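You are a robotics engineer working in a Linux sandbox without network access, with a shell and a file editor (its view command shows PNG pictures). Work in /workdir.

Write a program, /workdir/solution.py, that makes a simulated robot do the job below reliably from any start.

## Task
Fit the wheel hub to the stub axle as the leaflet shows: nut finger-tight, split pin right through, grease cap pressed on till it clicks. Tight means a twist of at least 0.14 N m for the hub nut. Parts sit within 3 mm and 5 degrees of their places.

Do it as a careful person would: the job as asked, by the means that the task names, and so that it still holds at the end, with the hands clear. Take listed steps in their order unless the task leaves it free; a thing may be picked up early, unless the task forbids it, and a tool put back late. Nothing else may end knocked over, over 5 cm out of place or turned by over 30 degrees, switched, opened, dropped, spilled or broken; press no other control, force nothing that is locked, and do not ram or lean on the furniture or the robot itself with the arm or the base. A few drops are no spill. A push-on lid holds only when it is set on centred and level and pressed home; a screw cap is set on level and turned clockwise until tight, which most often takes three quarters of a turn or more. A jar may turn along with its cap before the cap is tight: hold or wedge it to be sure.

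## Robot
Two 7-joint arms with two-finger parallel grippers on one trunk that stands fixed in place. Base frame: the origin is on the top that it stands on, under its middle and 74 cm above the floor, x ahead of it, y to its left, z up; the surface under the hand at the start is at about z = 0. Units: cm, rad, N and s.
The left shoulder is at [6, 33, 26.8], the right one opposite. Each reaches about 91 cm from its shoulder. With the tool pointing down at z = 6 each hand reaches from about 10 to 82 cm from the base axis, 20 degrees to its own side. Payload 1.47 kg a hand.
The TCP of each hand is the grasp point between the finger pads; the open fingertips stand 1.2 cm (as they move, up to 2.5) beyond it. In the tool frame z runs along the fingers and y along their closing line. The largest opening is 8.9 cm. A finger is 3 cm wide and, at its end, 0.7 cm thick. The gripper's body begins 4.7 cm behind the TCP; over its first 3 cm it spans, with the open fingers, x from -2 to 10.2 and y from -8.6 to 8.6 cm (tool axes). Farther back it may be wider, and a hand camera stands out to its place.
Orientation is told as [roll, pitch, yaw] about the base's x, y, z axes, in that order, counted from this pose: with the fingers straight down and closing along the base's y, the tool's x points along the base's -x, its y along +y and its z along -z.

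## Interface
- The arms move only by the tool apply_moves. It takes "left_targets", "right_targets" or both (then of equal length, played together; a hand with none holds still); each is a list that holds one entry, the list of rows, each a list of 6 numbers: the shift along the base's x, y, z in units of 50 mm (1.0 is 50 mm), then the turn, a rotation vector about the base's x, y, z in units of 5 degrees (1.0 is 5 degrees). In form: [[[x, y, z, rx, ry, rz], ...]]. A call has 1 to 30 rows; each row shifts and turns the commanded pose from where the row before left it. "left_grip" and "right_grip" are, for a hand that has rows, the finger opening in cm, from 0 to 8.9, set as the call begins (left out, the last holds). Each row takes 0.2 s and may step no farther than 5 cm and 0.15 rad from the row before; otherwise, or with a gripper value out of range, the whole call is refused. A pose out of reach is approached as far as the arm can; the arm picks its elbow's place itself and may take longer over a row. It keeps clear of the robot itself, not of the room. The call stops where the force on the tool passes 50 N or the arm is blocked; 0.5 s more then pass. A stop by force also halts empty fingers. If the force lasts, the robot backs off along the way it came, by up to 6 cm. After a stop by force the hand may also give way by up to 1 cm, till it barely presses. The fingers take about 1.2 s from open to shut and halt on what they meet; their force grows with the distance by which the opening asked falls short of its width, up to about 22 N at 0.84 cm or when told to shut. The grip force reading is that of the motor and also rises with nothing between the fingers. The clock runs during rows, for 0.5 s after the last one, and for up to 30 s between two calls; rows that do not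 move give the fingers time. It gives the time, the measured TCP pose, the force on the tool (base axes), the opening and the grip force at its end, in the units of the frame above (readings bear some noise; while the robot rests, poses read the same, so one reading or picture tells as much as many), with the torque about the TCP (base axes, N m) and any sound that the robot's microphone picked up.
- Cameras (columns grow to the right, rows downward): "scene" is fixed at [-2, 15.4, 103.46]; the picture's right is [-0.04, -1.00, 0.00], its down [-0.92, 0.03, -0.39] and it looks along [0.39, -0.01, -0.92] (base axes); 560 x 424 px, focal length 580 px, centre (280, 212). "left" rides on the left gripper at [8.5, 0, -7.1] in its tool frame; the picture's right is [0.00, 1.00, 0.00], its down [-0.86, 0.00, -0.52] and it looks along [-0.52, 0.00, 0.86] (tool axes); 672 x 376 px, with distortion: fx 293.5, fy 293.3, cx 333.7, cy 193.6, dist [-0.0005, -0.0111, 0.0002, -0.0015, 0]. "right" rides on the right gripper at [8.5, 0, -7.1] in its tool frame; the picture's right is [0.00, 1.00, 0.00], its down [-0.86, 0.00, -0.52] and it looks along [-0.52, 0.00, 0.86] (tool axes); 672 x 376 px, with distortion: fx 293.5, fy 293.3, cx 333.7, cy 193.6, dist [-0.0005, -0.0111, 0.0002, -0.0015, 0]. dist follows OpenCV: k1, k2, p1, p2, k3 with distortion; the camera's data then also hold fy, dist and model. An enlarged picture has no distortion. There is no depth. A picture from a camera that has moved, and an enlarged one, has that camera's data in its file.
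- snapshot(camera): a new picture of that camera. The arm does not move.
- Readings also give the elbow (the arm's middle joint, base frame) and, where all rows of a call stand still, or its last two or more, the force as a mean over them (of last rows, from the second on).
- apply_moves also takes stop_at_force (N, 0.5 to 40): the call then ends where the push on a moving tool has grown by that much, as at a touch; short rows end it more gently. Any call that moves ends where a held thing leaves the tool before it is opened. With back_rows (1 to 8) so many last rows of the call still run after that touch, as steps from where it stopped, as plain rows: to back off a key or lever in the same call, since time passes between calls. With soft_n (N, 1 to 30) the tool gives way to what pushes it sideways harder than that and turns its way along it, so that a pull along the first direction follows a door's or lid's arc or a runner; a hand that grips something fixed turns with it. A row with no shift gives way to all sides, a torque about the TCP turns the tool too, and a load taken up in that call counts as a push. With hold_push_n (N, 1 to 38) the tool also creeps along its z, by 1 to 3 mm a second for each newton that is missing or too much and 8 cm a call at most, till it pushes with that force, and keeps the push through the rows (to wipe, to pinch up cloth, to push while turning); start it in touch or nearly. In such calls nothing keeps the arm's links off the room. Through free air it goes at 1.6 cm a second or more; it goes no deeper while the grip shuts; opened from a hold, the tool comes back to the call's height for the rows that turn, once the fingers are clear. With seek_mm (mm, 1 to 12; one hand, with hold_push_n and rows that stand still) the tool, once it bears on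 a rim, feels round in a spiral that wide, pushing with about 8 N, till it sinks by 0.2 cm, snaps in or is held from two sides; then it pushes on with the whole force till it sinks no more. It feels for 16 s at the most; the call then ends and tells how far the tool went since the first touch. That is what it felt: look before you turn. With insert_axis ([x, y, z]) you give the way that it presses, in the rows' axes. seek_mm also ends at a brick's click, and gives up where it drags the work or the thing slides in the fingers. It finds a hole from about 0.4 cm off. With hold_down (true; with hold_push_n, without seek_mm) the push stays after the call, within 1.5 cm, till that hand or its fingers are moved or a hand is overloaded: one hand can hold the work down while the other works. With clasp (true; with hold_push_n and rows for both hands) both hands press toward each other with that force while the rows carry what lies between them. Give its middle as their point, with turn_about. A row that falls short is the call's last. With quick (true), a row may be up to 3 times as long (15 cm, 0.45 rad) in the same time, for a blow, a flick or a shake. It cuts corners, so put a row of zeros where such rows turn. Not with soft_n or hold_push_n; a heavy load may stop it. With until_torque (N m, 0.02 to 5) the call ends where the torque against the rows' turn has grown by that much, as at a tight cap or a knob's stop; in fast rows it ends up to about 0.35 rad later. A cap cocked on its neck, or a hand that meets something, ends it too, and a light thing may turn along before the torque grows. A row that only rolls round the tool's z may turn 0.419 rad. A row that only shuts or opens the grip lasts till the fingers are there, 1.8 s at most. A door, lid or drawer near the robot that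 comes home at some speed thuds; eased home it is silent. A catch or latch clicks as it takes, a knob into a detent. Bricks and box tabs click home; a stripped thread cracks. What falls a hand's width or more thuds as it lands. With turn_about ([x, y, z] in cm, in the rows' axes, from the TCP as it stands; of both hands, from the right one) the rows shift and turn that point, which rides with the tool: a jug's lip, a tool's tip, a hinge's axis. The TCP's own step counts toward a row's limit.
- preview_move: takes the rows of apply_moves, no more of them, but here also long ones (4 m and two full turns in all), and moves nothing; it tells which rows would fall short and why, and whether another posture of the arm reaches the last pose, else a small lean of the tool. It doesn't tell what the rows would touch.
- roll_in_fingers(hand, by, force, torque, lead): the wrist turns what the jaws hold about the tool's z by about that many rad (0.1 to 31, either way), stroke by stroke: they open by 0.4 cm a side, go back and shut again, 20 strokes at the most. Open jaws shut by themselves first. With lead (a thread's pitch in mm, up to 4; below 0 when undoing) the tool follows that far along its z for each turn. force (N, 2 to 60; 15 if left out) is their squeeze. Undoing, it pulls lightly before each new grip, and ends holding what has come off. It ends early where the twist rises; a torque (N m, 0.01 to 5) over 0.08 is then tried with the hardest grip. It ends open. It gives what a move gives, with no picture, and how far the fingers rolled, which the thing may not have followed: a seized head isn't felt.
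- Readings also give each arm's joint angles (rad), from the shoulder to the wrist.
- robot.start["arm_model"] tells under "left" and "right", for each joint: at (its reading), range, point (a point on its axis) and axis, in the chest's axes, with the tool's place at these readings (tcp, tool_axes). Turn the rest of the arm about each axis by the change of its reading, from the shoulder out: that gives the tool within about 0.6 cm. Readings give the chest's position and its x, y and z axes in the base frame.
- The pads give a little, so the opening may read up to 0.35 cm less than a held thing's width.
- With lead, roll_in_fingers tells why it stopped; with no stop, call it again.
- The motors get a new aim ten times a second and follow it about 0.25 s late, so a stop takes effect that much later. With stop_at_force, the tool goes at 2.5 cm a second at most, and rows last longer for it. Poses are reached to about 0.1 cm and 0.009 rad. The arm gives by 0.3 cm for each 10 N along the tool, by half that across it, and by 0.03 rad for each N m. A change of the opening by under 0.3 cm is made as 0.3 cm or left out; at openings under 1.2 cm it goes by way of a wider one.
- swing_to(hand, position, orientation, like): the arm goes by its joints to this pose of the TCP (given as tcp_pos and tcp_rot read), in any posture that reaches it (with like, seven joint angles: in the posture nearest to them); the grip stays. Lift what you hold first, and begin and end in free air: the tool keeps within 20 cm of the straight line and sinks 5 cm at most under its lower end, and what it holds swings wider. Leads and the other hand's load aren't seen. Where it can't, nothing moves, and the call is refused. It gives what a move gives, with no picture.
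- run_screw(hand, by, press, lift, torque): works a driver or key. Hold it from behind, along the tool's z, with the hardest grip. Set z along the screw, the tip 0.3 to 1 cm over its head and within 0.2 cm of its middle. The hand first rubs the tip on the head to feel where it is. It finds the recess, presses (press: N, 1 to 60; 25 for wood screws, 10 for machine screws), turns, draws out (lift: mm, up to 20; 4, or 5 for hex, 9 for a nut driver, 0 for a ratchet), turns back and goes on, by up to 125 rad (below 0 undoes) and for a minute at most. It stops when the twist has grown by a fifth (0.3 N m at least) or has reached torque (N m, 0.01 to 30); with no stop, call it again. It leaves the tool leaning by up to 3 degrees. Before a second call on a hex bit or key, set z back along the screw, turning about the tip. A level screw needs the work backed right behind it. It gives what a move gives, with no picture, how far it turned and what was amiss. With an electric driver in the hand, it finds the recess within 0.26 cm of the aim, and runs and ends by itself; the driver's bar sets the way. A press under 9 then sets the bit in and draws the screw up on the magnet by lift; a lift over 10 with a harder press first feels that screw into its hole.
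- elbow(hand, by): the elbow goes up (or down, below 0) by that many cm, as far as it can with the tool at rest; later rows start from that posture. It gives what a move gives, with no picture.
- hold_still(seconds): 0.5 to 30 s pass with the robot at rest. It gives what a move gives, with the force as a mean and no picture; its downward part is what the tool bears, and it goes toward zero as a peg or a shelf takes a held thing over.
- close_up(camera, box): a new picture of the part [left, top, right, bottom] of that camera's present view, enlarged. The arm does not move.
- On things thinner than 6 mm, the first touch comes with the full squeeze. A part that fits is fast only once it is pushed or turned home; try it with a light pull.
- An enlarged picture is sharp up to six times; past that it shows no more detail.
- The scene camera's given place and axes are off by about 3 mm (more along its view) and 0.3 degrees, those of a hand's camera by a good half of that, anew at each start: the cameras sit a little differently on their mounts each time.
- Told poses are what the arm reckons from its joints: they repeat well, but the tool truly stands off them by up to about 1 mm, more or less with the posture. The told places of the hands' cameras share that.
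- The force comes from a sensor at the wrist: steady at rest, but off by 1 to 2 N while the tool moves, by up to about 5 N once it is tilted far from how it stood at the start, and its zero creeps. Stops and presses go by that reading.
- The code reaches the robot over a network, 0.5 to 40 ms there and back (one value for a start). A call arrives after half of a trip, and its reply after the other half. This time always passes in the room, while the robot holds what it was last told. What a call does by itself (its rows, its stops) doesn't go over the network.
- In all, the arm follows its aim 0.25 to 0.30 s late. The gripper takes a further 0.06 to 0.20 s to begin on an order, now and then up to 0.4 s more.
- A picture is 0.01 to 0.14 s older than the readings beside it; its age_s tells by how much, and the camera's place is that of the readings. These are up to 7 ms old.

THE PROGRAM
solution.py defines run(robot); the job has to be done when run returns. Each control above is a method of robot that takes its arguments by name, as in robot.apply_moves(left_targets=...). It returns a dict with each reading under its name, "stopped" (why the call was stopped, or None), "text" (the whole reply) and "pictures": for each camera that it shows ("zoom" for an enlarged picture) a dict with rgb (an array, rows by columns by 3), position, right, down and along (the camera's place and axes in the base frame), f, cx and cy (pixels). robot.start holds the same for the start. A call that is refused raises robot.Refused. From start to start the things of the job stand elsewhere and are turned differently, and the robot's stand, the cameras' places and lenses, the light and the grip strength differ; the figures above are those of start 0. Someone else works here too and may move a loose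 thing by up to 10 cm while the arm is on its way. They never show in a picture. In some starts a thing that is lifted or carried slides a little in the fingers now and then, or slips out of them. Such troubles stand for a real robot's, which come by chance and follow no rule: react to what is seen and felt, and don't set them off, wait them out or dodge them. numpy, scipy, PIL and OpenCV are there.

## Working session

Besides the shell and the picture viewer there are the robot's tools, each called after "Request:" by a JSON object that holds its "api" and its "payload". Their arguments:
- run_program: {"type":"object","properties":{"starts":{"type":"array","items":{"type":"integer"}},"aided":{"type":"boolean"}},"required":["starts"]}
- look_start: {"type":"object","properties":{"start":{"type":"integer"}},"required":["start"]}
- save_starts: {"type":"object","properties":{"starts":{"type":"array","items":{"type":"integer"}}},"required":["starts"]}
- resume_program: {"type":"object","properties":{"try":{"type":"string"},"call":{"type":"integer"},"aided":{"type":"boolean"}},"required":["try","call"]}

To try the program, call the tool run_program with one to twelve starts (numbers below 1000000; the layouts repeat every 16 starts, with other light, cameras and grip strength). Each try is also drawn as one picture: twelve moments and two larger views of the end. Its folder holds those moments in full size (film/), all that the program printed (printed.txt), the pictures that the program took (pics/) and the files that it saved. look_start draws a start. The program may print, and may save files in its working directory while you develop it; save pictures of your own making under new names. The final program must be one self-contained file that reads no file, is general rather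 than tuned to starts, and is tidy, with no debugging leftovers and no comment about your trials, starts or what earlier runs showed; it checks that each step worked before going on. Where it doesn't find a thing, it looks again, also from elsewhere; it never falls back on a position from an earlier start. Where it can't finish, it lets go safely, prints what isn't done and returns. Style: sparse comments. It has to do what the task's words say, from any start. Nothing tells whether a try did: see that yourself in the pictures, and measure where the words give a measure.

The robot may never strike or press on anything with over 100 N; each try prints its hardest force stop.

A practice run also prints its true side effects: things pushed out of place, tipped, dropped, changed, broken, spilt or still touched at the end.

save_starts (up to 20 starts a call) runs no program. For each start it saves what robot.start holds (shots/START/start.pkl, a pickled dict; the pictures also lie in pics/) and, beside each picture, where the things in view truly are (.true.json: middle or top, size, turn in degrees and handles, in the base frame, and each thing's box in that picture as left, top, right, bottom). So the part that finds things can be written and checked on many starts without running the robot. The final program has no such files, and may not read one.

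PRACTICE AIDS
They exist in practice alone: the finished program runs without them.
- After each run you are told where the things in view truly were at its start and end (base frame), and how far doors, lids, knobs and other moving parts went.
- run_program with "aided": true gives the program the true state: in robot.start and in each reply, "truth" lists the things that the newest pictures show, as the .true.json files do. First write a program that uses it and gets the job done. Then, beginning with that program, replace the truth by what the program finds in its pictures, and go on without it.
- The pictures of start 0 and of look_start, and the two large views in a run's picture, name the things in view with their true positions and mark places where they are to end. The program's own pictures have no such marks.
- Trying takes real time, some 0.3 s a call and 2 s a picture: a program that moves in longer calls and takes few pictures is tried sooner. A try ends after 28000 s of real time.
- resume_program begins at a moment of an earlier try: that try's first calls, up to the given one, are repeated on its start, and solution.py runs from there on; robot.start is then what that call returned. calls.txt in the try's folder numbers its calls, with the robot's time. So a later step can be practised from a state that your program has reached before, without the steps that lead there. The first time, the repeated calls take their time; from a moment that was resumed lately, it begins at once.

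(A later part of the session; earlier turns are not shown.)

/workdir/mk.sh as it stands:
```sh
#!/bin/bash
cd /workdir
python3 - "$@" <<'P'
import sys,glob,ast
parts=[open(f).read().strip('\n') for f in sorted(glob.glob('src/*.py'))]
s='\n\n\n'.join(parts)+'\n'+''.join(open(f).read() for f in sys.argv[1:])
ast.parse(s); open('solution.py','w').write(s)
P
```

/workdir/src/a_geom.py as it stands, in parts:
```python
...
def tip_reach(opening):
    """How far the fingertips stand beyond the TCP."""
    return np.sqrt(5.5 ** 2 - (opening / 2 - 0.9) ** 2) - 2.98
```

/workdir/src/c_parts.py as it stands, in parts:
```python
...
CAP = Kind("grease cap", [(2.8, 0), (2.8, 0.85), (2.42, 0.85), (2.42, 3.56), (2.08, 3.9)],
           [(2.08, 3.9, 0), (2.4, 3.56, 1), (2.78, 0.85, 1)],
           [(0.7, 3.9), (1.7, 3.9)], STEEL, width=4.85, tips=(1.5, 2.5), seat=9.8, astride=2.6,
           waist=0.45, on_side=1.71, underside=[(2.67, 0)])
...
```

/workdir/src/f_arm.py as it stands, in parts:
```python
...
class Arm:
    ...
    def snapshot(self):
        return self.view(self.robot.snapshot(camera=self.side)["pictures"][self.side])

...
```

View /workdir/tmp/m.png

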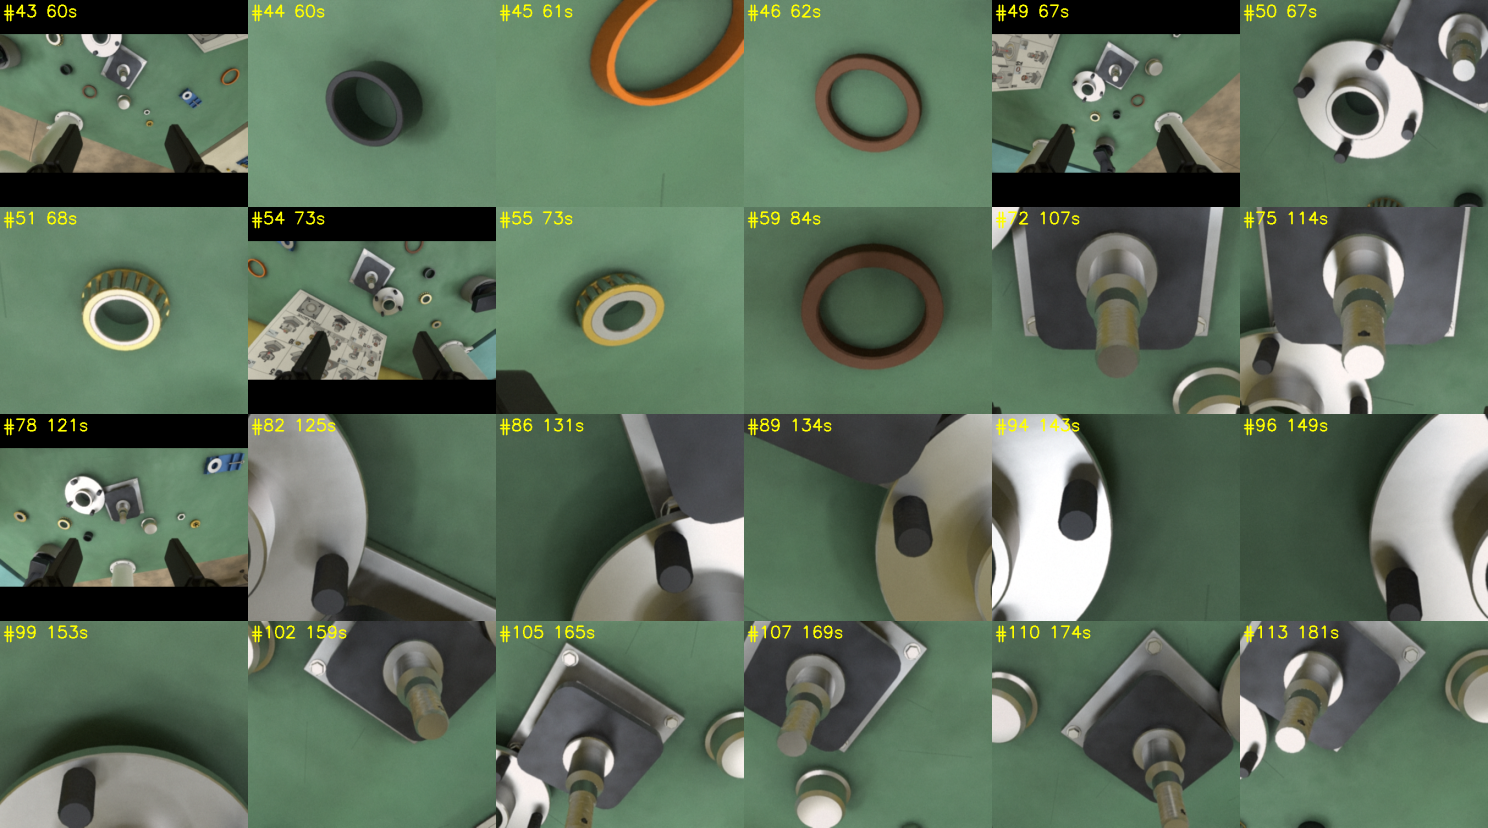

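View /workdir/runs/074_start180/film.png

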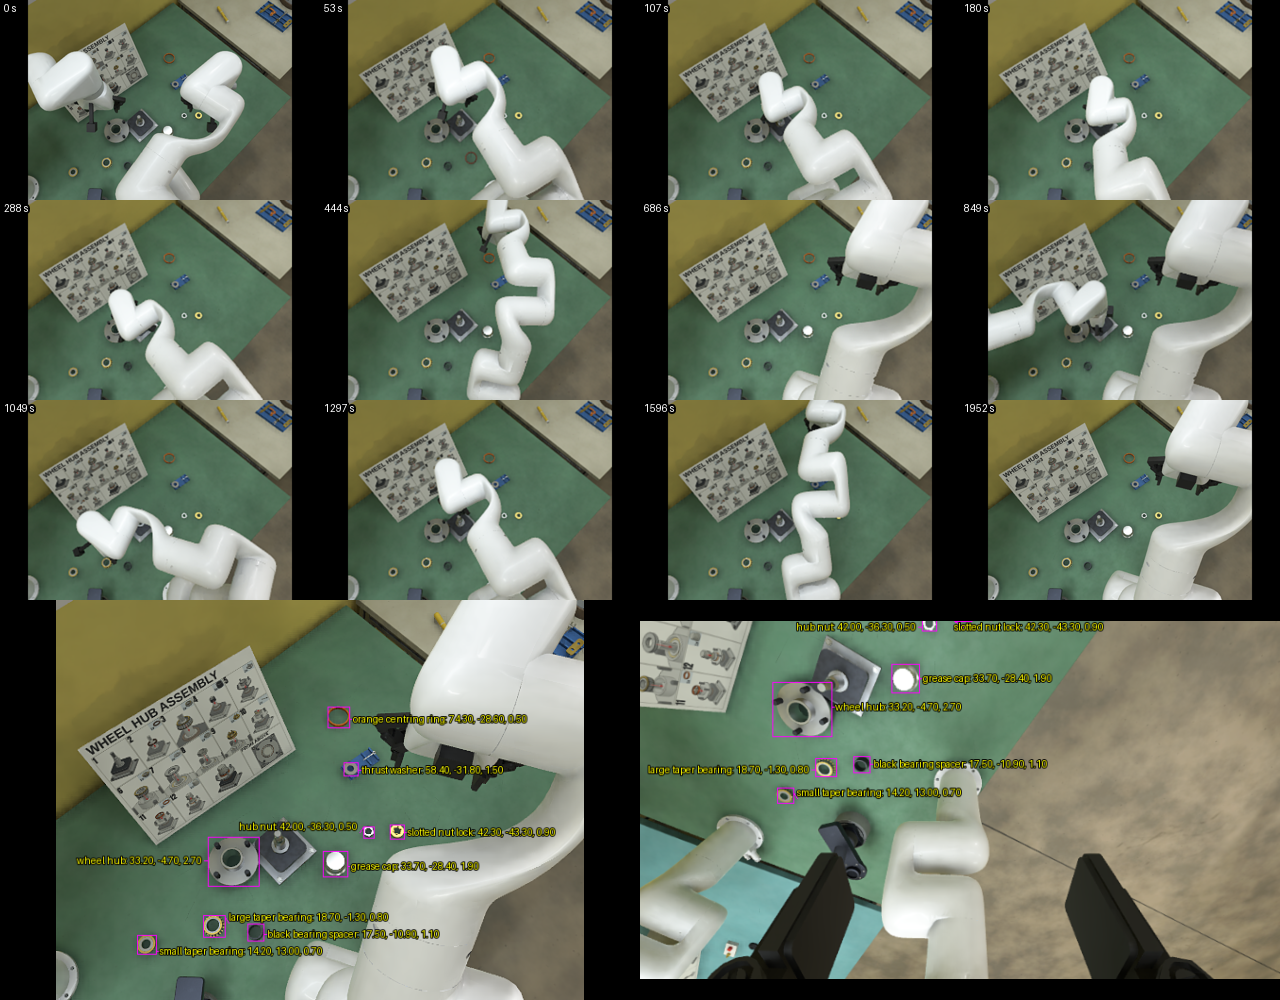

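```bash
cd /workdir && ls -t dev | head -20; diff <(sed -n '/^def run/,$p' runs/065_start134/solution.py | tail -40) /dev/null | tail -45; cat > solution.py <<'E'
def run(robot):
    print(robot.start["text"][:120], robot.start["stopped"], robot.start["text"][-80:])
    for _ in range(14):
        r = robot.snapshot(camera="scene")
        print(r.get("time_s"), [(t["name"], t.get("middle")) for t in r["truth"] if "seal" in t["name"]])
        r = robot.hold_still(seconds=0.5)
        print(r["time_s"], r["text"][-30:].splitlines()[-1])
E
```

```text
free_air.py
pin_go.py
pin_droop.py
log.py
pin_meas.py
cap_y.py
cap_x.py
ring.py
fine.py
pin_edge.py
hack_drop.py
exp_seal.py
exp_small.py
rl
drops.py
hack_pin.py
hand.py
cap1.py
go_on.py
rs
1,40d0
<         L('CRASH',traceback.format_exc()[-900:]); print('CRASH',repr(e)[:100])
< CAP_S=[1800]
< _tg=Tap.__getattr__
< def tg(s,n):
<     if JOB[0] and JOB[0].arm.readings.get('time_s',0)>CAP_S[0]: raise RuntimeError('time cap')
<     return _tg(s,n)
< Tap.__getattr__=tg
< def truth_of(kind):
<     key={'grease seal':'seal','large bearing':'large','small bearing':'small','bearing spacer':'spacer'}.get(kind.name,kind.name)
<     return next((t for n,t in TRUE.items() if key in n),None)
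< def resync(job,robot):
<     for a in job.arms: a.readings=robot.start; a.aim,a.aim_axes=a.position,a.axes
<     CAP_S[0]=robot.start['time_s']+1500
< _pw=Bench.plan_way
< def pw(s,p,ax,pts,so):
<     r=_pw(s,p,ax,pts,so)
<     if r[0]<0.3: L(f'tight way gap {r[0]:.1f} start {s.arm.clearance(*r[1][0],pts,so):.1f}',s.arm.side,s.arm.aim,'->',p)
<     return r
< Bench.plan_way=pw
< 
< STATE='(\'@dict\', [(\'axle\', (\'@arr\', [36.66096417745798, -15.569120069373488, 0.0], (3,))), (\'hole\', 2.357693543905883), (\'room\', (\'@list\', [(\'@solid\', [[1.0, 0.0, 0.0], [0.8660254037844387, 0.49999999999999994, 0.0], [0.5000000000000001, 0.8660254037844386, 0.0], [6.123233995736766e-17, 1.0, 0.0], [-0.4999999999999998, 0.8660254037844387, 0.0], [-0.8660254037844387, 0.49999999999999994, 0.0], [-1.0, 1.2246467991473532e-16, 0.0], [-0.8660254037844388, -0.4999999999999997, 0.0], [-0.5000000000000004, -0.8660254037844384, 0.0], [-1.8369701987210297e-16, -1.0, 0.0], [0.5000000000000001, -0.8660254037844386, 0.0], [0.8660254037844384, -0.5000000000000004, 0.0], [0.0, 0.0, 1.0], [-0.0, -0.0, -1.0]], [2.5, 2.5, 2.5, 2.5, 2.5, 2.5, 2.5, 2.5, 2.5, 2.5, 2.5, 2.5, 110.0, 1.0]), (\'@solid\', [[-0.0, -0.0, -1.0], [-0.0, -0.0, -1.0], [-0.6999635942508918, -0.5997030203953021, 0.38782374095989136], [-0.6999635942508918, -0.5997030203953021, 0.38782374095989136], [-0.6506251370651678, 0.7593990591375075, 6.946355809562029e-17], [-0.6506251370651678, 0.7593990591375075, 6.946355809562029e-17], [0.6506251370651678, -0.7593990591375076, 0.0], [0.6506251370651678, -0.7593990591375076, 0.0], [0.7593990591375076, 0.6506251370651677, 0.0], [0.7593990591375076, 0.6506251370651677, 0.0], [-0.0, 0.0, 1.0], [-0.0, 0.0, 1.0]], [1.2, 1.2, -34.440339662730146, -34.440339662730146, -5.8821360767318085, -5.8821360767318085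, 50.28213607673181, 50.28213607673181, 59.166640136025876, 59.166640136025876, 27.7, 27.7]), (\'@solid\', [[-0.7064457956910218, -0.7077671493863494, 0.0]], [-57.387481829432154])])), (\'stack\', (\'@list\', [(\'@solid\', [[-0.7081659773441495, 0.7060459960457289, 0.0], [-0.706045996045729, -0.7081659773441494, 0.0], [0.7081659773441498, -0.7060459960457287, 0.0], [0.7060459960457288, 0.7081659773441497, 0.0], [0.0, 0.0, 1.0], [-0.0, -0.0, -1.0]], [-30.954562414044737, -8.858805838353822, 42.954562414044744, 20.85880583835381, 1.2, 1.0]), (\'@solid\', [[-0.7081659773441495, 0.7060459960457289, 0.0], [-0.706045996045729, -0.7081659773441494, 0.0], [0.7081659773441498, -0.7060459960457287, 0.0], [0.7060459960457288, 0.7081659773441497, 0.0], [0.0, 0.0, 1.0], [-0.0, -0.0, -1.0]], [-32.354562414044736, -9.858805838353822, 41.554562414044746, 19.85880583835381, 4.3, 1.0]), (\'@solid\', [[1.0, 0.0, 0.0], [0.8660254037844387, 0.49999999999999994, 0.0], [0.5000000000000001, 0.8660254037844386, 0.0], [6.123233995736766e-17, 1.0, 0.0], [-0.4999999999999998, 0.8660254037844387, 0.0], [-0.8660254037844387, 0.49999999999999994, 0.0], [-1.0, 1.2246467991473532e-16, 0.0], [-0.8660254037844388, -0.4999999999999997, 0.0], [-0.5000000000000004, -0.8660254037844384, 0.0], [-1.8369701987210297e-16, -1.0, 0.0], [0.5000000000000001, -0.8660254037844386, 0.0], [0.8660254037844384, -0.5000000000000004, 0.0], [0.0, 0.0, 1.0], [-0.0, -0.0, -1.0]], [38.060964177457976, 25.364766270223143, 6.247228594081411, -14.169120069373486, -30.413735583376564, -38.13388633959663, -35.26096417745798, -22.564766270223153, -3.447228594081427, 16.96912006937348, 33.213735583376575, 40.933886339596626, 9.0, 1.0]), (\'@solid\', [[1.0, 0.0, 0.0], [0.8660254037844387, 0.49999999999999994, 0.0], [0.5000000000000001,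 0.8660254037844386, 0.0], [6.123233995736766e-17, 1.0, 0.0], [-0.4999999999999998, 0.8660254037844387, 0.0], [-0.8660254037844387, 0.49999999999999994, 0.0], [-1.0, 1.2246467991473532e-16, 0.0], [-0.8660254037844388, -0.4999999999999997, 0.0], [-0.5000000000000004, -0.8660254037844384, 0.0], [-1.8369701987210297e-16, -1.0, 0.0], [0.5000000000000001, -0.8660254037844386, 0.0], [0.8660254037844384, -0.5000000000000004, 0.0], [0.0, 0.0, 1.0], [-0.0, -0.0, -1.0]], [37.560964177457976, 24.864766270223143, 5.747228594081412, -14.669120069373486, -30.913735583376564, -38.63388633959663, -35.76096417745798, -23.064766270223153, -3.947228594081427, 16.46912006937348, 32.713735583376575, 40.433886339596626, 13.0, 1.0]), (\'@solid\', [[1.0, 0.0, 0.0], [0.8660254037844387, 0.49999999999999994, 0.0], [0.5000000000000001, 0.8660254037844386, 0.0], [6.123233995736766e-17, 1.0, 0.0], [-0.4999999999999998, 0.8660254037844387, 0.0], [-0.8660254037844387, 0.49999999999999994, 0.0], [-1.0, 1.2246467991473532e-16, 0.0], [-0.8660254037844388, -0.4999999999999997, 0.0], [-0.5000000000000004, -0.8660254037844384, 0.0], [-1.8369701987210297e-16, -1.0, 0.0], [0.5000000000000001, -0.8660254037844386, 0.0], [0.8660254037844384, -0.5000000000000004, 0.0], [0.0, 0.0, 1.0], [-0.0, -0.0, -1.0]], [39.43006867017048, 26.73560816326289, 7.627620778661216, -12.77392369494644, -29.002447891509263, -36.70953185820933, -33.83006867017048, -21.135608163262894, -2.0276207786612312, 18.373923694946434, 34.60244789150927, 42.30953185820932, 4.889970887307644, 1.0]), (\'@solid\', [[1.0, 0.0, 0.0], [0.8660254037844387, 0.49999999999999994, 0.0], [0.5000000000000001, 0.8660254037844386, 0.0], [6.123233995736766e-17, 1.0, 0.0], [-0.4999999999999998, 0.8660254037844387, 0.0], [-0.8660254037844387, 0.49999999999999994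, 0.0], [-1.0, 1.2246467991473532e-16, 0.0], [-0.8660254037844388, -0.4999999999999997, 0.0], [-0.5000000000000004, -0.8660254037844384, 0.0], [-1.8369701987210297e-16, -1.0, 0.0], [0.5000000000000001, -0.8660254037844386, 0.0], [0.8660254037844384, -0.5000000000000004, 0.0], [0.0, 0.0, 1.0], [-0.0, -0.0, -1.0]], [39.1369205924773, 26.43859226749997, 7.312540016886549, -13.116425904415646, -29.37438057559075, -37.10501817191561, -34.2369205924773, -21.53859226749998, -2.412540016886564, 18.01642590441564, 34.27438057559076, 42.005018171915616, 6.462748279175538, 1.0]), (\'@solid\', [[1.0, 0.0, 0.0], [0.8660254037844387, 0.49999999999999994, 0.0], [0.5000000000000001, 0.8660254037844386, 0.0], [6.123233995736766e-17, 1.0, 0.0], [-0.4999999999999998, 0.8660254037844387, 0.0], [-0.8660254037844387, 0.49999999999999994, 0.0], [-1.0, 1.2246467991473532e-16, 0.0], [-0.8660254037844388, -0.4999999999999997, 0.0], [-0.5000000000000004, -0.8660254037844384, 0.0], [-1.8369701987210297e-16, -1.0, 0.0], [0.5000000000000001, -0.8660254037844386, 0.0], [0.8660254037844384, -0.5000000000000004, 0.0], [0.0, 0.0, 1.0], [-0.0, -0.0, -1.0]], [38.43033974113811, 25.721595888795935, 6.57896430906842, -13.868302325249942, -30.14137543206969, -37.87989821404587, -35.01033974113811, -22.30159588879594, -3.158964309068435, 17.288302325249937, 33.5613754320697, 41.299898214045875, 8.731774479710158, 1.0]), (\'@solid\', [[1.0, 0.0, 0.0], [0.8660254037844387, 0.49999999999999994, 0.0], [0.5000000000000001, 0.8660254037844386, 0.0], [6.123233995736766e-17, 1.0, 0.0], [-0.4999999999999998, 0.8660254037844387, 0.0], [-0.8660254037844387, 0.49999999999999994, 0.0], [-1.0, 1.2246467991473532e-16, 0.0], [-0.8660254037844388, -0.4999999999999997, 0.0], [-0.5000000000000004, -0.8660254037844384, 0.0], [-1.8369701987210297e-16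, -1.0, 0.0], [0.5000000000000001, -0.8660254037844386, 0.0], [0.8660254037844384, -0.5000000000000004, 0.0], [0.0, 0.0, 1.0], [-0.0, -0.0, -1.0]], [39.347249932719876, 26.65825200587879, 7.549659802001161, -12.858394829388363, -29.09759013071871, -36.81664683526715, -33.94724993271987, -21.2582520058788, -2.1496598020011755, 18.258394829388358, 34.49759013071872, 42.216646835267156, 10.41283168826737, 1.0]), (\'@solid\', [[1.0, 0.0, 0.0], [0.8660254037844387, 0.49999999999999994, 0.0], [0.5000000000000001, 0.8660254037844386, 0.0], [6.123233995736766e-17, 1.0, 0.0], [-0.4999999999999998, 0.8660254037844387, 0.0], [-0.8660254037844387, 0.49999999999999994, 0.0], [-1.0, 1.2246467991473532e-16, 0.0], [-0.8660254037844388, -0.4999999999999997, 0.0], [-0.5000000000000004, -0.8660254037844384, 0.0], [-1.8369701987210297e-16, -1.0, 0.0], [0.5000000000000001, -0.8660254037844386, 0.0], [0.8660254037844384, -0.5000000000000004, 0.0], [0.0, 0.0, 1.0], [-0.0, -0.0, -1.0]], [42.347249932719876, 29.65825200587879, 10.54965980200116, -9.858394829388363, -26.09759013071871, -33.81664683526715, -30.947249932719874, -18.2582520058788, 0.8503401979988245, 21.258394829388358, 37.49759013071872, 45.216646835267156, 8.16283168826737, -4.3]), (\'@solid\', [[1.0, 0.0, 0.0], [0.8660254037844387, 0.49999999999999994, 0.0], [0.5000000000000001, 0.8660254037844386, 0.0], [6.123233995736766e-17, 1.0, 0.0], [-0.4999999999999998, 0.8660254037844387, 0.0], [-0.8660254037844387, 0.49999999999999994, 0.0], [-1.0, 1.2246467991473532e-16, 0.0], [-0.8660254037844388, -0.4999999999999997, 0.0], [-0.5000000000000004, -0.8660254037844384, 0.0], [-1.8369701987210297e-16, -1.0, 0.0], [0.5000000000000001, -0.8660254037844386, 0.0], [0.8660254037844384, -0.5000000000000004, 0.0], [0.0, 0.0, 1.0], [-0.0, -0.0, -1.0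]], [37.59933110890799, 27.306153533903966, 9.897276065413466, -9.96260663774911, -26.952055043494518, -36.51876017165308, -36.09933110890799, -25.80615353390397, -8.397276065413482, 11.462606637749104, 28.452055043494532, 38.01876017165307, 10.41283168826737, -8.012831688267372]), (\'@solid\', [[1.0, 0.0, 0.0], [0.8660254037844387, 0.49999999999999994, 0.0], [0.5000000000000001, 0.8660254037844386, 0.0], [6.123233995736766e-17, 1.0, 0.0], [-0.4999999999999998, 0.8660254037844387, 0.0], [-0.8660254037844387, 0.49999999999999994, 0.0], [-1.0, 1.2246467991473532e-16, 0.0], [-0.8660254037844388, -0.4999999999999997, 0.0], [-0.5000000000000004, -0.8660254037844384, 0.0], [-1.8369701987210297e-16, -1.0, 0.0], [0.5000000000000001, -0.8660254037844386, 0.0], [0.8660254037844384, -0.5000000000000004, 0.0], [0.0, 0.0, 1.0], [-0.0, -0.0, -1.0]], [32.551461741080615, 20.6127169186546, 3.351773138387081, -14.606313653200246, -28.449688602693538, -34.469030571854844, -31.051461741080622, -19.112716918654606, -1.8517731383870952, 16.106313653200242, 29.949688602693545, 35.969030571854844, 10.41283168826737, -8.012831688267372]), (\'@solid\', [[1.0, 0.0, 0.0], [0.8660254037844387, 0.49999999999999994, 0.0], [0.5000000000000001, 0.8660254037844386, 0.0], [6.123233995736766e-17, 1.0, 0.0], [-0.4999999999999998, 0.8660254037844387, 0.0], [-0.8660254037844387, 0.49999999999999994, 0.0], [-1.0, 1.2246467991473532e-16, 0.0], [-0.8660254037844388, -0.4999999999999997, 0.0], [-0.5000000000000004, -0.8660254037844384, 0.0], [-1.8369701987210297e-16, -1.0, 0.0], [0.5000000000000001, -0.8660254037844386, 0.0], [0.8660254037844384, -0.5000000000000004, 0.0], [0.0, 0.0, 1.0], [-0.0, -0.0, -1.0]], [37.19516875653176, 22.110350477853615, 1.3020435385888516, -19.654183021027617, -35.1431252179429, -41.014533498881235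, -35.69516875653176, -20.610350477853626, 0.19795646141113266, 21.154183021027613, 36.64312521794292, 42.514533498881235, 10.41283168826737, -8.012831688267372]), (\'@solid\', [[1.0, 0.0, 0.0], [0.8660254037844387, 0.49999999999999994, 0.0], [0.5000000000000001, 0.8660254037844386, 0.0], [6.123233995736766e-17, 1.0, 0.0], [-0.4999999999999998, 0.8660254037844387, 0.0], [-0.8660254037844387, 0.49999999999999994, 0.0], [-1.0, 1.2246467991473532e-16, 0.0], [-0.8660254037844388, -0.4999999999999997, 0.0], [-0.5000000000000004, -0.8660254037844384, 0.0], [-1.8369701987210297e-16, -1.0, 0.0], [0.5000000000000001, -0.8660254037844386, 0.0], [0.8660254037844384, -0.5000000000000004, 0.0], [0.0, 0.0, 1.0], [-0.0, -0.0, -1.0]], [42.243038124359124, 28.80378709310298, 7.847546465615237, -15.01047600557648, -33.645491658743886, -43.06426309867946, -40.743038124359124, -27.303787093102986, -6.347546465615255, 16.510476005576475, 35.14549165874389, 44.564263098679454, 10.41283168826737, -8.012831688267372]), (\'@solid\', [[1.0, 0.0, 0.0], [0.8660254037844387, 0.49999999999999994, 0.0], [0.5000000000000001, 0.8660254037844386, 0.0], [6.123233995736766e-17, 1.0, 0.0], [-0.4999999999999998, 0.8660254037844387, 0.0], [-0.8660254037844387, 0.49999999999999994, 0.0], [-1.0, 1.2246467991473532e-16, 0.0], [-0.8660254037844388, -0.4999999999999997, 0.0], [-0.5000000000000004, -0.8660254037844384, 0.0], [-1.8369701987210297e-16, -1.0, 0.0], [0.5000000000000001, -0.8660254037844386, 0.0], [0.8660254037844384, -0.5000000000000004, 0.0], [0.0, 0.0, 1.0], [-0.0, -0.0, -1.0]], [38.65510014371356, 25.95567868828032, 6.83735247418291, -13.57713842887651, -29.81774766953065, -37.53281711715683, -34.65510014371356, -21.955678688280326, -2.837352474182925, 17.577138428876502, 33.81774766953066, 41.532817117156824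, 10.164189863853476, 1.0]), (\'@solid\', [[1.0, 0.0, 0.0], [0.8660254037844387, 0.49999999999999994, 0.0], [0.5000000000000001, 0.8660254037844386, 0.0], [6.123233995736766e-17, 1.0, 0.0], [-0.4999999999999998, 0.8660254037844387, 0.0], [-0.8660254037844387, 0.49999999999999994, 0.0], [-1.0, 1.2246467991473532e-16, 0.0], [-0.8660254037844388, -0.4999999999999997, 0.0], [-0.5000000000000004, -0.8660254037844384, 0.0], [-1.8369701987210297e-16, -1.0, 0.0], [0.5000000000000001, -0.8660254037844386, 0.0], [0.8660254037844384, -0.5000000000000004, 0.0], [0.0, 0.0, 1.0], [-0.0, -0.0, -1.0]], [38.507900433604334, 25.807073545233887, 6.673570687783444, -13.765801499714565, -30.03432974582089, -37.77287504494846, -34.90790043360434, -22.207073545233893, -3.0735706877834597, 17.36580149971456, 33.6343297458209, 41.372875044948444, 10.660046543091633, 1.0]), (\'@solid\', [[1.0, 0.0, 0.0], [0.8660254037844387, 0.49999999999999994, 0.0], [0.5000000000000001, 0.8660254037844386, 0.0], [6.123233995736766e-17, 1.0, 0.0], [-0.4999999999999998, 0.8660254037844387, 0.0], [-0.8660254037844387, 0.49999999999999994, 0.0], [-1.0, 1.2246467991473532e-16, 0.0], [-0.8660254037844388, -0.4999999999999997, 0.0], [-0.5000000000000004, -0.8660254037844384, 0.0], [-1.8369701987210297e-16, -1.0, 0.0], [0.5000000000000001, -0.8660254037844386, 0.0], [0.8660254037844384, -0.5000000000000004, 0.0], [0.0, 0.0, 1.0], [-0.0, -0.0, -1.0]], [38.0618321614115, 25.36715787324991, 6.2478234961574675, -14.173160763703304, -30.424008665254032, -38.150318636953216, -35.2818321614115, -22.587157873249915, -3.467823496157483, 16.9531607637033, 33.204008665254044,< truncated 6134 characters >, [46.0, -28.0, 0.0], [50.0, -28.0, 0.0], [54.0, -28.0, 0.0], [62.0, -28.0, 0.0], [66.0, -28.0, 0.0], [74.0, -28.0, 0.0], [14.0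, -24.0, 0.0], [18.0, -24.0, 0.0], [22.0, -24.0, 0.0], [26.0, -24.0, 0.0], [30.0, -24.0, 0.0], [38.0, -24.0, 0.0], [42.0, -24.0, 0.0], [46.0, -24.0, 0.0], [50.0, -24.0, 0.0], [54.0, -24.0, 0.0], [58.0, -24.0, 0.0], [70.0, -24.0, 0.0], [74.0, -24.0, 0.0], [14.0, -20.0, 0.0], [18.0, -20.0, 0.0], [22.0, -20.0, 0.0], [26.0, -20.0, 0.0], [50.0, -20.0, 0.0], [54.0, -20.0, 0.0], [58.0, -20.0, 0.0], [62.0, -20.0, 0.0], [66.0, -20.0, 0.0], [74.0, -20.0, 0.0], [14.0, -16.0, 0.0], [18.0, -16.0, 0.0], [22.0, -16.0, 0.0], [26.0, -16.0, 0.0], [54.0, -16.0, 0.0], [58.0, -16.0, 0.0], [62.0, -16.0, 0.0], [66.0, -16.0, 0.0], [70.0, -16.0, 0.0], [74.0, -16.0, 0.0], [14.0, -12.0, 0.0], [18.0, -12.0, 0.0], [22.0, -12.0, 0.0], [50.0, -12.0, 0.0], [54.0, -12.0, 0.0], [58.0, -12.0, 0.0], [66.0, -12.0, 0.0], [70.0, -12.0, 0.0], [74.0, -12.0, 0.0], [14.0, -8.0, 0.0], [18.0, -8.0, 0.0], [22.0, -8.0, 0.0], [46.0, -8.0, 0.0], [50.0, -8.0, 0.0], [54.0, -8.0, 0.0], [74.0, -8.0, 0.0], [14.0, -4.0, 0.0], [18.0, -4.0, 0.0], [22.0, -4.0, 0.0], [42.0, -4.0, 0.0], [46.0, -4.0, 0.0], [50.0, -4.0, 0.0], [14.0, 0.0, 0.0], [18.0, 0.0, 0.0], [22.0, 0.0, 0.0], [26.0, 0.0, 0.0], [30.0, 0.0, 0.0], [38.0, 0.0, 0.0], [42.0, 0.0, 0.0], [46.0, 0.0, 0.0], [14.0, 4.0, 0.0], [18.0, 4.0, 0.0], [22.0, 4.0, 0.0], [26.0, 4.0, 0.0], [30.0, 4.0, 0.0], [34.0, 4.0, 0.0], [38.0, 4.0, 0.0], [42.0, 4.0, 0.0], [14.0, 8.0, 0.0], [18.0, 8.0, 0.0], [22.0, 8.0, 0.0], [26.0, 8.0, 0.0], [30.0, 8.0, 0.0], [34.0, 8.0, 0.0], [38.0, 8.0, 0.0], [14.0, 12.0, 0.0], [18.0, 12.0, 0.0], [22.0, 12.0, 0.0], [26.0, 12.0, 0.0], [30.0, 12.0, 0.0], [34.0, 12.0, 0.0], [14.0, 16.0, 0.0], [18.0, 16.0, 0.0], [22.0, 16.0, 0.0], [26.0, 16.0, 0.0], [30.0, 16.0, 0.0], [34.0, 16.0, 0.0], [14.0, 20.0, 0.0], [18.0, 20.0, 0.0], [22.0, 20.0, 0.0], [26.0, 20.0, 0.0], [30.0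, 20.0, 0.0], [34.0, 20.0, 0.0], [14.0, 24.0, 0.0], [18.0, 24.0, 0.0], [22.0, 24.0, 0.0], [26.0, 24.0, 0.0], [30.0, 24.0, 0.0], [34.0, 24.0, 0.0], [14.0, 28.0, 0.0], [18.0, 28.0, 0.0], [22.0, 28.0, 0.0], [26.0, 28.0, 0.0], [30.0, 28.0, 0.0], [34.0, 28.0, 0.0], [38.0, 28.0, 0.0], [18.0, 32.0, 0.0], [22.0, 32.0, 0.0], [26.0, 32.0, 0.0], [30.0, 32.0, 0.0], [34.0, 32.0, 0.0], [38.0, 32.0, 0.0], [42.0, 32.0, 0.0], [14.0, 36.0, 0.0], [18.0, 36.0, 0.0], [22.0, 36.0, 0.0], [26.0, 36.0, 0.0], [30.0, 36.0, 0.0], [34.0, 36.0, 0.0], [38.0, 36.0, 0.0], [42.0, 36.0, 0.0], [18.0, 40.0, 0.0], [22.0, 40.0, 0.0], [26.0, 40.0, 0.0], [30.0, 40.0, 0.0], [34.0, 40.0, 0.0], [38.0, 40.0, 0.0], [14.0, 44.0, 0.0], [18.0, 44.0, 0.0], [22.0, 44.0, 0.0], [26.0, 44.0, 0.0], [30.0, 44.0, 0.0], [34.0, 44.0, 0.0], [18.0, 48.0, 0.0], [22.0, 48.0, 0.0], [26.0, 48.0, 0.0], [30.0, 48.0, 0.0], [18.0, 52.0, 0.0], [22.0, 52.0, 0.0], [26.0, 52.0, 0.0], [22.0, 56.0, 0.0]], (302, 3))), (\'loose\', (\'@dict\', [((\'@kind\', \'grease cap\'), (\'@thing\', (\'@kind\', \'grease cap\'), [48.538891215381824, -13.506129177679213, 0.012346780379536501], -2.806563238594329e-10, 0.7848918437957764, [0.0, 0.0, 0.0]))])), (\'to_fit\', (\'@list\', [(\'@kind\', \'grease cap\')])), (\'fitted\', (\'@list\', [(\'@thing\', (\'@kind\', \'grease seal\'), [36.63006867017048, -15.573923694946442, 4.189970887307644], -2.3210673389197524e-06, 0.6561750769615173, [-0.0015480083982651219, 0.0029983784825352777, 0.0]), (\'@thing\', (\'@kind\', \'large bearing\'), [36.6869205924773, -15.566425904415647, 4.962748279175538], -1.2718978705860233e-07, 0.6120213270187378, [-0.0005559486554104453, 0.00045697674653551705, 0.0]), (\'@thing\', (\'@kind\', \'bearing spacer\'), [36.72033974113811, -15.578302325249943, 6.431774479710158], -9.952231948804004e-07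, 0.750724732875824, [-0.0027909154500854808, 0.0007134257433637773, 0.0]), (\'@thing\', (\'@kind\', \'wheel hub\'), [36.64724993271987, -15.558394829388366, 5.012831688267371], 0.7437198761336661, 0.7217546701431274, [0.0004559316712940751, -0.0017069500302766072, 0.0]), (\'@thing\', (\'@kind\', \'small bearing\'), [36.65510014371356, -15.577138428876511, 8.764189863853476], 2.5033466511166396e-07, 0.8388888835906982, [-0.0005730534726236107, -0.0008745442181902841, 0.0]), (\'@thing\', (\'@kind\', \'thrust washer\'), [36.70790043360434, -15.565801499714567, 10.160046543091633], -1.4378694600828445e-06, 0.806744396686554, [-0.0014594294839698429, 0.0019702459784863096, 0.0]), (\'@thing\', (\'@kind\', \'hub nut\'), [36.6718321614115, -15.563160763703307, 10.665333874475634], 0.26583922967404244, 0.949960470199585, [0.0003972387794943606, 0.00037013978438213565, -0.0]), (\'@thing\', (\'@kind\', \'nut lock\'), [36.615726252475135, -15.633507551506067, 10.939061781526778], 0.2421098984609418, 0.6380408406257629, [-2.5835466473736322e-05, 0.0037127758655637363, 0.0]), (\'@thing\', (\'@kind\', \'split pin\'), [37.68523603341006, -16.687790484653114, 11.983850302036009], 2.3529726163364435, 0.5978038907051086, [0.0, 0.0, 0.0]), (\'@thing\', (\'@kind\', \'centring ring\'), [36.66017862662129, -15.567516219771413, 8.081395086738956], -1.136502522179413e-06, 0.5742249488830566, [-0.0018225946332450606, 0.0012470685746181762, 0.0])])), (\'load\', (\'@arr\', [], (0, 3))), (\'way_back\', None), (\'last_seen\', None), (\'dead_ends\', (\'@list\', [])), (\'nut\', (\'@thing\', (\'@kind\', \'hub nut\'), [36.6718321614115, -15.563160763703307, 10.665333874475634], 0.26583922967404244, 0.949960470199585, [0.0003972387794943606, 0.00037013978438213565, -0.0])), (\'i\', 1), (\'n\', 422), (\'A\',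 (\'@list\', [(\'@dict\', [(\'side\', \'left\'), (\'base\', (\'@arr\', [6.0, 33.0, 0.0], (3,))), (\'column\', (\'@solid\', [[1.0, 0.0, 0.0], [0.8660254037844387, 0.49999999999999994, 0.0], [0.5000000000000001, 0.8660254037844386, 0.0], [6.123233995736766e-17, 1.0, 0.0], [-0.4999999999999998, 0.8660254037844387, 0.0], [-0.8660254037844387, 0.49999999999999994, 0.0], [-1.0, 1.2246467991473532e-16, 0.0], [-0.8660254037844388, -0.4999999999999997, 0.0], [-0.5000000000000004, -0.8660254037844384, 0.0], [-1.8369701987210297e-16, -1.0, 0.0], [0.5000000000000001, -0.8660254037844386, 0.0], [0.8660254037844384, -0.5000000000000004, 0.0], [0.0, 0.0, 1.0], [-0.0, -0.0, -1.0]], [12.8, 28.49615242270663, 38.37883832488647, 39.8, 32.37883832488647, 18.103847577293365, 0.8000000000000043, -14.89615242270662, -24.77883832488647, -26.2, -18.778838324886472, -4.503847577293384, 32.8, 1.0])), (\'mirror\', (\'@arr\', [-1, 1, -1, 1, -1, 1, -1], (7,))), (\'aim\', (\'@arr\', [20.56340727411081, 12.679882663518494, 60.0], (3,))), (\'aim_axes\', (\'@arr\', [[-0.9999980000006667, 0.0019999986666669333, 0.0], [0.0019999986666669333, 0.9999980000006667, 0.0], [0.0, 0.0, -1.0]], (3, 3))), (\'mount\', (\'@list\', [(\'@arr\', [8.480023039978988, 0.003039971306677757, -7.020000000000003], (3,)), (\'@arr\', [[-0.0004268775346906037, -0.8551292997170077, -0.5184146010106877], [0.9999939996434459, -0.002147238184720543, 0.002718463772441982], [-0.0034377976488411677, -0.5184103298871253, 0.8551250852440521]], (3, 3))])), (\'mount_error\', (\'@arr\', [0.0, 0.0, 0.0, 0.0, 0.0, 0.0], (6,))), (\'bench\', (\'@arr\', [0.2511749267578125, 0.2831449508666992], (2,))), (\'home\', (\'@arr\', [20.563407274110812, 12.679882663518491, 60.0], (3,))), (\'axle\', None), (\'clicked\', False), (\'lens\', (\'@dict\', [(\'position\',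 (\'@arr\', [23.4, -3.09, 47.53], (3,))), (\'right\', (\'@arr\', [0.0024, 1.0, 0.0034], (3,))), (\'down\', (\'@arr\', [0.8551, -0.0039, 0.5184], (3,))), (\'along\', (\'@arr\', [0.5184, 0.0017, -0.8551], (3,))), (\'f\', 293.5), (\'cx\', 333.7), (\'cy\', 193.6), (\'fy\', 293.3), (\'dist\', (\'@arr\', [-0.0005, -0.0111, 0.0002, -0.0015, 0.0], (5,))), (\'model\', \'radial\'), (\'age_s\', 0.027)])), (\'readings\', (\'@dict\', [(\'stopped\', None), (\'text\', "time_s: 2.7\\nleft_tcp_pos: [20.58, 12.75, 60.01]\\nleft_tcp_rot: [-0.002, -0.002, 0.0]\\nleft_ft_force: [-0.1, -0.1, 0.0]\\nleft_moment: [0.0, -0.01, 0.0]\\nleft_opening: 8.88\\nleft_finger_force: 0.0\\nleft_joint angles: [0.873, -0.295, 0.044, 1.15, 0.017, 2.285, -2.217]\\nleft_elbow: [3.6, 35.49, 56.4]\\nright_tcp_pos: [28.62, -26.67, 41.45]\\nright_tcp_rot: [-0.002, 0.0, 0.002]\\nright_ft_force: [0.0, 0.0, 0.0]\\nright_moment: [0.0, -0.01, 0.0]\\nright_opening: 8.88\\nright_finger_force: 0.1\\nright_joint angles: [1.112, -0.876, -0.393, 2.103, -0.314, 1.862, -2.384]\\nright_elbow: [-0.79, -51.28, 49.32]\\nleft joints allow a turn about the tool\'s z of: [0.873, -6.283]\\nchest position: [-0.01, -0.01, 26.8]\\nchest axes: [[1.0, 0.0, 0.0], [0.0, 1.0, 0.0], [0.0, 0.0, 1.0]]"), (\'time_s\', 2.7), (\'left_tcp_pos\', (\'@list\', [20.58, 12.75, 60.01])), (\'left_tcp_rot\', (\'@list\', [-0.002, -0.002, 0.0])), (\'left_ft_force\', (\'@list\', [-0.1, -0.1, 0.0])), (\'left_moment\', (\'@list\', [0.0, -0.01, 0.0])), (\'left_opening\', 8.88), (\'left_finger_force\', 0.0), (\'left_joint angles\', (\'@list\', [0.873, -0.295, 0.044, 1.15, 0.017, 2.285, -2.217])), (\'left_elbow\', (\'@list\', [3.6, 35.49, 56.4])), (\'right_tcp_pos\', (\'@list\', [28.62, -26.67, 41.45])), (\'right_tcp_rot\', (\'@list\', [-0.002, 0.0, 0.002])), (\'right_ft_force\',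 (\'@list\', [0.0, 0.0, 0.0])), (\'right_moment\', (\'@list\', [0.0, -0.01, 0.0])), (\'right_opening\', 8.88), (\'right_finger_force\', 0.1), (\'right_joint angles\', (\'@list\', [1.112, -0.876, -0.393, 2.103, -0.314, 1.862, -2.384])), (\'right_elbow\', (\'@list\', [-0.79, -51.28, 49.32])), ("left joints allow a turn about the tool\'s z of", (\'@list\', [0.873, -6.283])), (\'chest position\', (\'@list\', [-0.01, -0.01, 26.8])), (\'chest axes\', (\'@list\', [(\'@list\', [1.0, 0.0, 0.0]), (\'@list\', [0.0, 1.0, 0.0]), (\'@list\', [0.0, 0.0, 1.0])]))]))]), (\'@dict\', [(\'side\', \'right\'), (\'base\', (\'@arr\', [6.0, -33.0, 0.0], (3,))), (\'column\', (\'@solid\', [[1.0, 0.0, 0.0], [0.8660254037844387, 0.49999999999999994, 0.0], [0.5000000000000001, 0.8660254037844386, 0.0], [6.123233995736766e-17, 1.0, 0.0], [-0.4999999999999998, 0.8660254037844387, 0.0], [-0.8660254037844387, 0.49999999999999994, 0.0], [-1.0, 1.2246467991473532e-16, 0.0], [-0.8660254037844388, -0.4999999999999997, 0.0], [-0.5000000000000004, -0.8660254037844384, 0.0], [-1.8369701987210297e-16, -1.0, 0.0], [0.5000000000000001, -0.8660254037844386, 0.0], [0.8660254037844384, -0.5000000000000004, 0.0], [0.0, 0.0, 1.0], [-0.0, -0.0, -1.0]], [12.8, -4.503847577293365, -18.778838324886472, -26.2, -24.778838324886475, -14.896152422706628, 0.7999999999999954, 18.103847577293358, 32.37883832488646, 39.8, 38.37883832488647, 28.496152422706647, 32.8, 1.0])), (\'mirror\', (\'@arr\', [1.0, 1.0, 1.0, 1.0, 1.0, 1.0, 1.0], (7,))), (\'aim\', (\'@arr\', [36.6380778790902, -15.575593465082964, 19.0], (3,))), (\'aim_axes\', (\'@arr\', [[0.7036826039520372, 0.7105024516599945, 0.004130263964678813], [0.7105096744970163, -0.703687305986055, -0.0004217110772797041], [0.0026067875680167063, 0.0032313432541062996, -0.9999913815025357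]], (3, 3))), (\'mount\', (\'@list\', [(\'@arr\', [8.66000267999244, -0.006939996680016304, -7.130000380011903], (3,)), (\'@arr\', [[-0.0007963488000273624, -0.8553132363848642, -0.5181106382747205], [0.9999931902613366, -0.002548139732010994, 0.002669534577503993], [-0.0036035065620916556, -0.5181049841960177, 0.8553094411332669]], (3, 3))])), (\'mount_error\', (\'@arr\', [0.24036456461892075, -0.06178540560575308, -0.1555810202768325, 0.0012609607525860345, -0.004000734046263866, -0.00225110348906656], (6,))), (\'bench\', (\'@arr\', [0.3639028072357178, 0.20375776290893555], (2,))), (\'home\', (\'@arr\', [30.075095077134524, -26.26280495852071, 60.0], (3,))), (\'axle\', (\'@arr\', [36.66096417745798, -15.569120069373488, -0.06586833684841956], (3,))), (\'clicked\', False), (\'lens\', (\'@dict\', [(\'position\', (\'@arr\', [19.96, -26.68, 48.59], (3,))), (\'right\', (\'@arr\', [-0.0012, 1.0, 0.0016], (3,))), (\'down\', (\'@arr\', [0.8553, 0.0002, 0.5181], (3,))), (\'along\', (\'@arr\', [0.5181, 0.002, -0.8553], (3,))), (\'f\', 293.5), (\'cx\', 333.7), (\'cy\', 193.6), (\'fy\', 293.3), (\'dist\', (\'@arr\', [-0.0005, -0.0111, 0.0002, -0.0015, 0.0], (5,))), (\'model\', \'radial\'), (\'age_s\', 0.025)])), (\'readings\', (\'@dict\', [(\'stopped\', None), (\'text\', "time_s: 657.8\\nleft_tcp_pos: [20.58, 12.71, 60.0]\\nleft_tcp_rot: [0.0, 0.0, -0.002]\\nleft_ft_force: [0.2, -0.2, 1.3]\\nleft_moment: [0.05, 0.03, 0.01]\\nleft_opening: 8.88\\nleft_finger_force: 0.1\\nleft_joint angles: [0.871, -0.291, 0.045, 1.147, 0.017, 2.286, -2.217]\\nleft_elbow: [3.58, 35.52, 56.4]\\nright_tcp_pos: [36.57, -15.56, 18.94]\\nright_tcp_rot: [0.005, 0.002, -2.351]\\nright_ft_force: [0.3, -0.5, -0.4]\\nright_moment: [0.08, 0.02, 0.0]\\nright_opening: 6.8\\nright_finger_force: 0.0\\nright_joint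 angles: [0.496, -0.356, 0.024, 2.513, 0.005, 0.981, -0.276]\\nright_elbow: [1.29, -35.42, 56.11]\\nright joints allow a turn about the tool\'s z of: [4.014, -2.967]\\nchest position: [-0.01, -0.01, 26.8]\\nchest axes: [[1.0, 0.0, 0.0], [0.0, 1.0, 0.0], [0.0, 0.0, 1.0]]"), (\'time_s\', 657.8), (\'left_tcp_pos\', (\'@list\', [20.58, 12.71, 60.0])), (\'left_tcp_rot\', (\'@list\', [0.0, 0.0, -0.002])), (\'left_ft_force\', (\'@list\', [0.2, -0.2, 1.3])), (\'left_moment\', (\'@list\', [0.05, 0.03, 0.01])), (\'left_opening\', 8.88), (\'left_finger_force\', 0.1), (\'left_joint angles\', (\'@list\', [0.871, -0.291, 0.045, 1.147, 0.017, 2.286, -2.217])), (\'left_elbow\', (\'@list\', [3.58, 35.52, 56.4])), (\'right_tcp_pos\', (\'@list\', [36.57, -15.56, 18.94])), (\'right_tcp_rot\', (\'@list\', [0.005, 0.002, -2.351])), (\'right_ft_force\', (\'@list\', [0.3, -0.5, -0.4])), (\'right_moment\', (\'@list\', [0.08, 0.02, 0.0])), (\'right_opening\', 6.8), (\'right_finger_force\', 0.0), (\'right_joint angles\', (\'@list\', [0.496, -0.356, 0.024, 2.513, 0.005, 0.981, -0.276])), (\'right_elbow\', (\'@list\', [1.29, -35.42, 56.11])), ("right joints allow a turn about the tool\'s z of", (\'@list\', [4.014, -2.967])), (\'chest position\', (\'@list\', [-0.01, -0.01, 26.8])), (\'chest axes\', (\'@list\', [(\'@list\', [1.0, 0.0, 0.0]), (\'@list\', [0.0, 1.0, 0.0]), (\'@list\', [0.0, 0.0, 1.0])]))]))])]))])'
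< 
< 
< def run(robot):
<     job = restore(robot, STATE)
<     resync(job, robot)
<     arm = job.arm
<     def tell(what):
<         print(what, arm.position, arm.reading("ft_force"), arm.opening, [l[:90] for l in arm.readings["text"].split("\n") if "heard" in l or "stop" in l])
<     thing, sits = job.on_axle(CAP, CAP.seat); print(true(CAP), thing.foot, sits)
<     hold = job.retake(thing); tell("held")
<     arm.play([np.zeros(6)] * 4); tell("rest")
<     for i in range(8):
<         arm.play([[0, 0, 0.04, 0, 0, 0]] + [np.zeros(6)] * 3); tell("pull")
<         if arm.reading("ft_force")[2] < -8: break
<     arm.close_up(arm.axle + 12 * UP, 4); print(true(CAP))
<     arm.move(arm.aim - 0.04 * (i + 1) * UP, step=0.1)
<     job.let_go(hold)
<     job.look_at_axle(12, 4); print(true(CAP))
<     job.park()
```

Request:
{"api": "resume_program", "payload": {"try": "074_start180", "call": 69, "aided": true}}

```text
start 180: the program ran to its end; ended at 116 s after 28 calls; force stops 0; side effects: wh seal on the floor; picture: runs/075_start180/film.png
truly, at the start (base frame, cm): brown grease seal middle [21.5, -21.1, 0.4], turned -90.0 degrees; large taper bearing middle [18.7, -1.3, 0.8], turned -144.0 degrees; black bearing spacer middle [17.5, -10.9, 1.1], turned -33.0 degrees; wheel hub middle [33.2, -4.7, 2.7], turned 96.0 degrees; small taper bearing middle [14.2, 13.0, 0.7], turned 156.0 degrees; thrust washer middle [58.4, -31.8, 1.5], turned -52.0 degrees; slotted nut lock middle [42.3, -43.3, 0.9], turned 137.0 degrees; split pin middle [62.2, -36.7, 1.5], turned -52.0 degrees; orange centring ring middle [74.3, -28.6, 0.5], turned 37.0 degrees; hub nut middle [42.0, -36.3, 0.5], turned -85.0 degrees; grease cap middle [33.7, -28.4,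 1.9], turned -53.0 degrees; leaflet middle [58.0, 4.6, 13.3], turned -50.0 degrees
truly, at the end (base frame, cm): brown grease seal middle [51.5, -55.9, -73.6], turned -168.0 degrees; large taper bearing middle [18.7, -1.3, 0.8], turned -144.0 degrees; black bearing spacer middle [17.5, -10.9, 1.1], turned -33.0 degrees; wheel hub middle [33.2, -4.7, 2.7], turned 96.0 degrees; small taper bearing middle [14.2, 13.0, 0.7], turned 156.0 degrees; thrust washer middle [58.4, -31.8, 1.5], turned -52.0 degrees; slotted nut lock middle [42.3, -43.3, 0.9], turned 137.0 degrees; split pin middle [62.2, -36.7, 1.5], turned -52.0 degrees; orange centring ring middle [74.3, -28.6, 0.5], turned 37.0 degrees; hub nut middle [42.0, -36.3, 0.5], turned -85.0 degrees; grease cap middle [33.7, -28.4, 1.9], turned -53.0 degrees; ribbed parts rest middle [60.4, -34.4, 0.7], turned -52.0 degrees; leaflet middle [58.0, 4.6, 13.3], turned -50.0 degrees
time_s: 101.2
left_tcp_pos: [19.72, 12.2, 60.03]
left_tcp_rot: [0.0, 0.0, 0.0]
left_ft_force: [0.4, -0.3, -0.2]
left_mom stopped in row 15 (right hand): the held thing left the tool; the commanded pose is now the measured one  hand): the held thing left the tool; the commanded pose is now the measured one
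None [('brown grease seal', None)]
102.2 0, 1.0, 0.0], [0.0, 0.0, 1.0]]
None [('brown grease seal', None)]
103.3 heard: thud
None [('brown grease seal', None)]
104.3 0, 1.0, 0.0], [0.0, 0.0, 1.0]]
None [('brown grease seal', None)]
105.4 0, 1.0, 0.0], [0.0, 0.0, 1.0]]
None [('brown grease seal', None)]
106.4 0, 1.0, 0.0], [0.0, 0.0, 1.0]]
None [('brown grease seal', None)]
107.5 0, 1.0, 0.0], [0.0, 0.0, 1.0]]
None [('brown grease seal', None)]
108.5 0, 1.0, 0.0], [0.0, 0.0, 1.0]]
None [('brown grease seal', None)]
109.6 0, 1.0, 0.0], [0.0, 0.0, 1.0]]
None [('brown grease seal', None)]
110.6 0, 1.0, 0.0], [0.0, 0.0, 1.0]]
None [('brown grease seal', None)]
111.7 0, 1.0, 0.0], [0.0, 0.0, 1.0]]
None [('brown grease seal', None)]
112.7 0, 1.0, 0.0], [0.0, 0.0, 1.0]]
None [('brown grease seal', None)]
113.8 0, 1.0, 0.0], [0.0, 0.0, 1.0]]
None [('brown grease seal', None)]
114.8 0, 1.0, 0.0], [0.0, 0.0, 1.0]]
None [('brown grease seal', None)]
115.9 0, 1.0, 0.0], [0.0, 0.0, 1.0]]
```

```bash
cd /workdir && cp tmp/final_072.py solution.py
```

```text
(no output)
```

```bash
cd /workdir && grep -n "^CAP" -A3 src/c_parts.py && cat > dev/cap_pull.py <<'E'


def run(robot):
    r = robot.start
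    side = min(("left", "right"), key=lambda s: r[s + "_tcp_pos"][2])
    def go(dz, n=1, still=0, **kw):
        nonlocal r
        rows = [[0, 0, dz / n / 5, 0, 0, 0]] * n + [[0] * 6] * still
        kw = {(side + "_grip" if k == "grip" else k): v for k, v in kw.items()}
        r = robot.apply_moves(**{side + "_targets": [rows]}, **kw)
        print(r[side + "_tcp_pos"], r[side + "_ft_force"], r[side + "_opening"], r["stopped"], [l for l in r["text"].split("\n") if "heard" in l])
    print(r[side + "_tcp_pos"], r[side + "_tcp_rot"])
    go(0, grip=CAP.width + 1.2)
    go(CAP.seat + 1.6 + tip_reach(CAP.width) - r[side + "_tcp_pos"][2], 15, stop_at_force=4)
    go(0, grip=0)
    go(0, still=4)
    for i in range(12):
        go(0.04, still=3)
        if r[side + "_ft_force"][2] < -8:
            break
    go(-0.04 * (i + 1), 3)
    go(0, grip=CAP.width + 1.2)
    go(7, 5)
E
./mk.sh dev/cap_pull.py
```

```text
102:CAP = Kind("grease cap", [(2.8, 0), (2.8, 0.85), (2.42, 0.85), (2.42, 3.56), (2.08, 3.9)],
103-           [(2.08, 3.9, 0), (2.4, 3.56, 1), (2.78, 0.85, 1)],
104-           [(0.7, 3.9), (1.7, 3.9)], STEEL, width=4.85, tips=(1.5, 2.5), seat=9.8, astride=2.6,
105-           waist=0.45, on_side=1.71, underside=[(2.67, 0)])
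```

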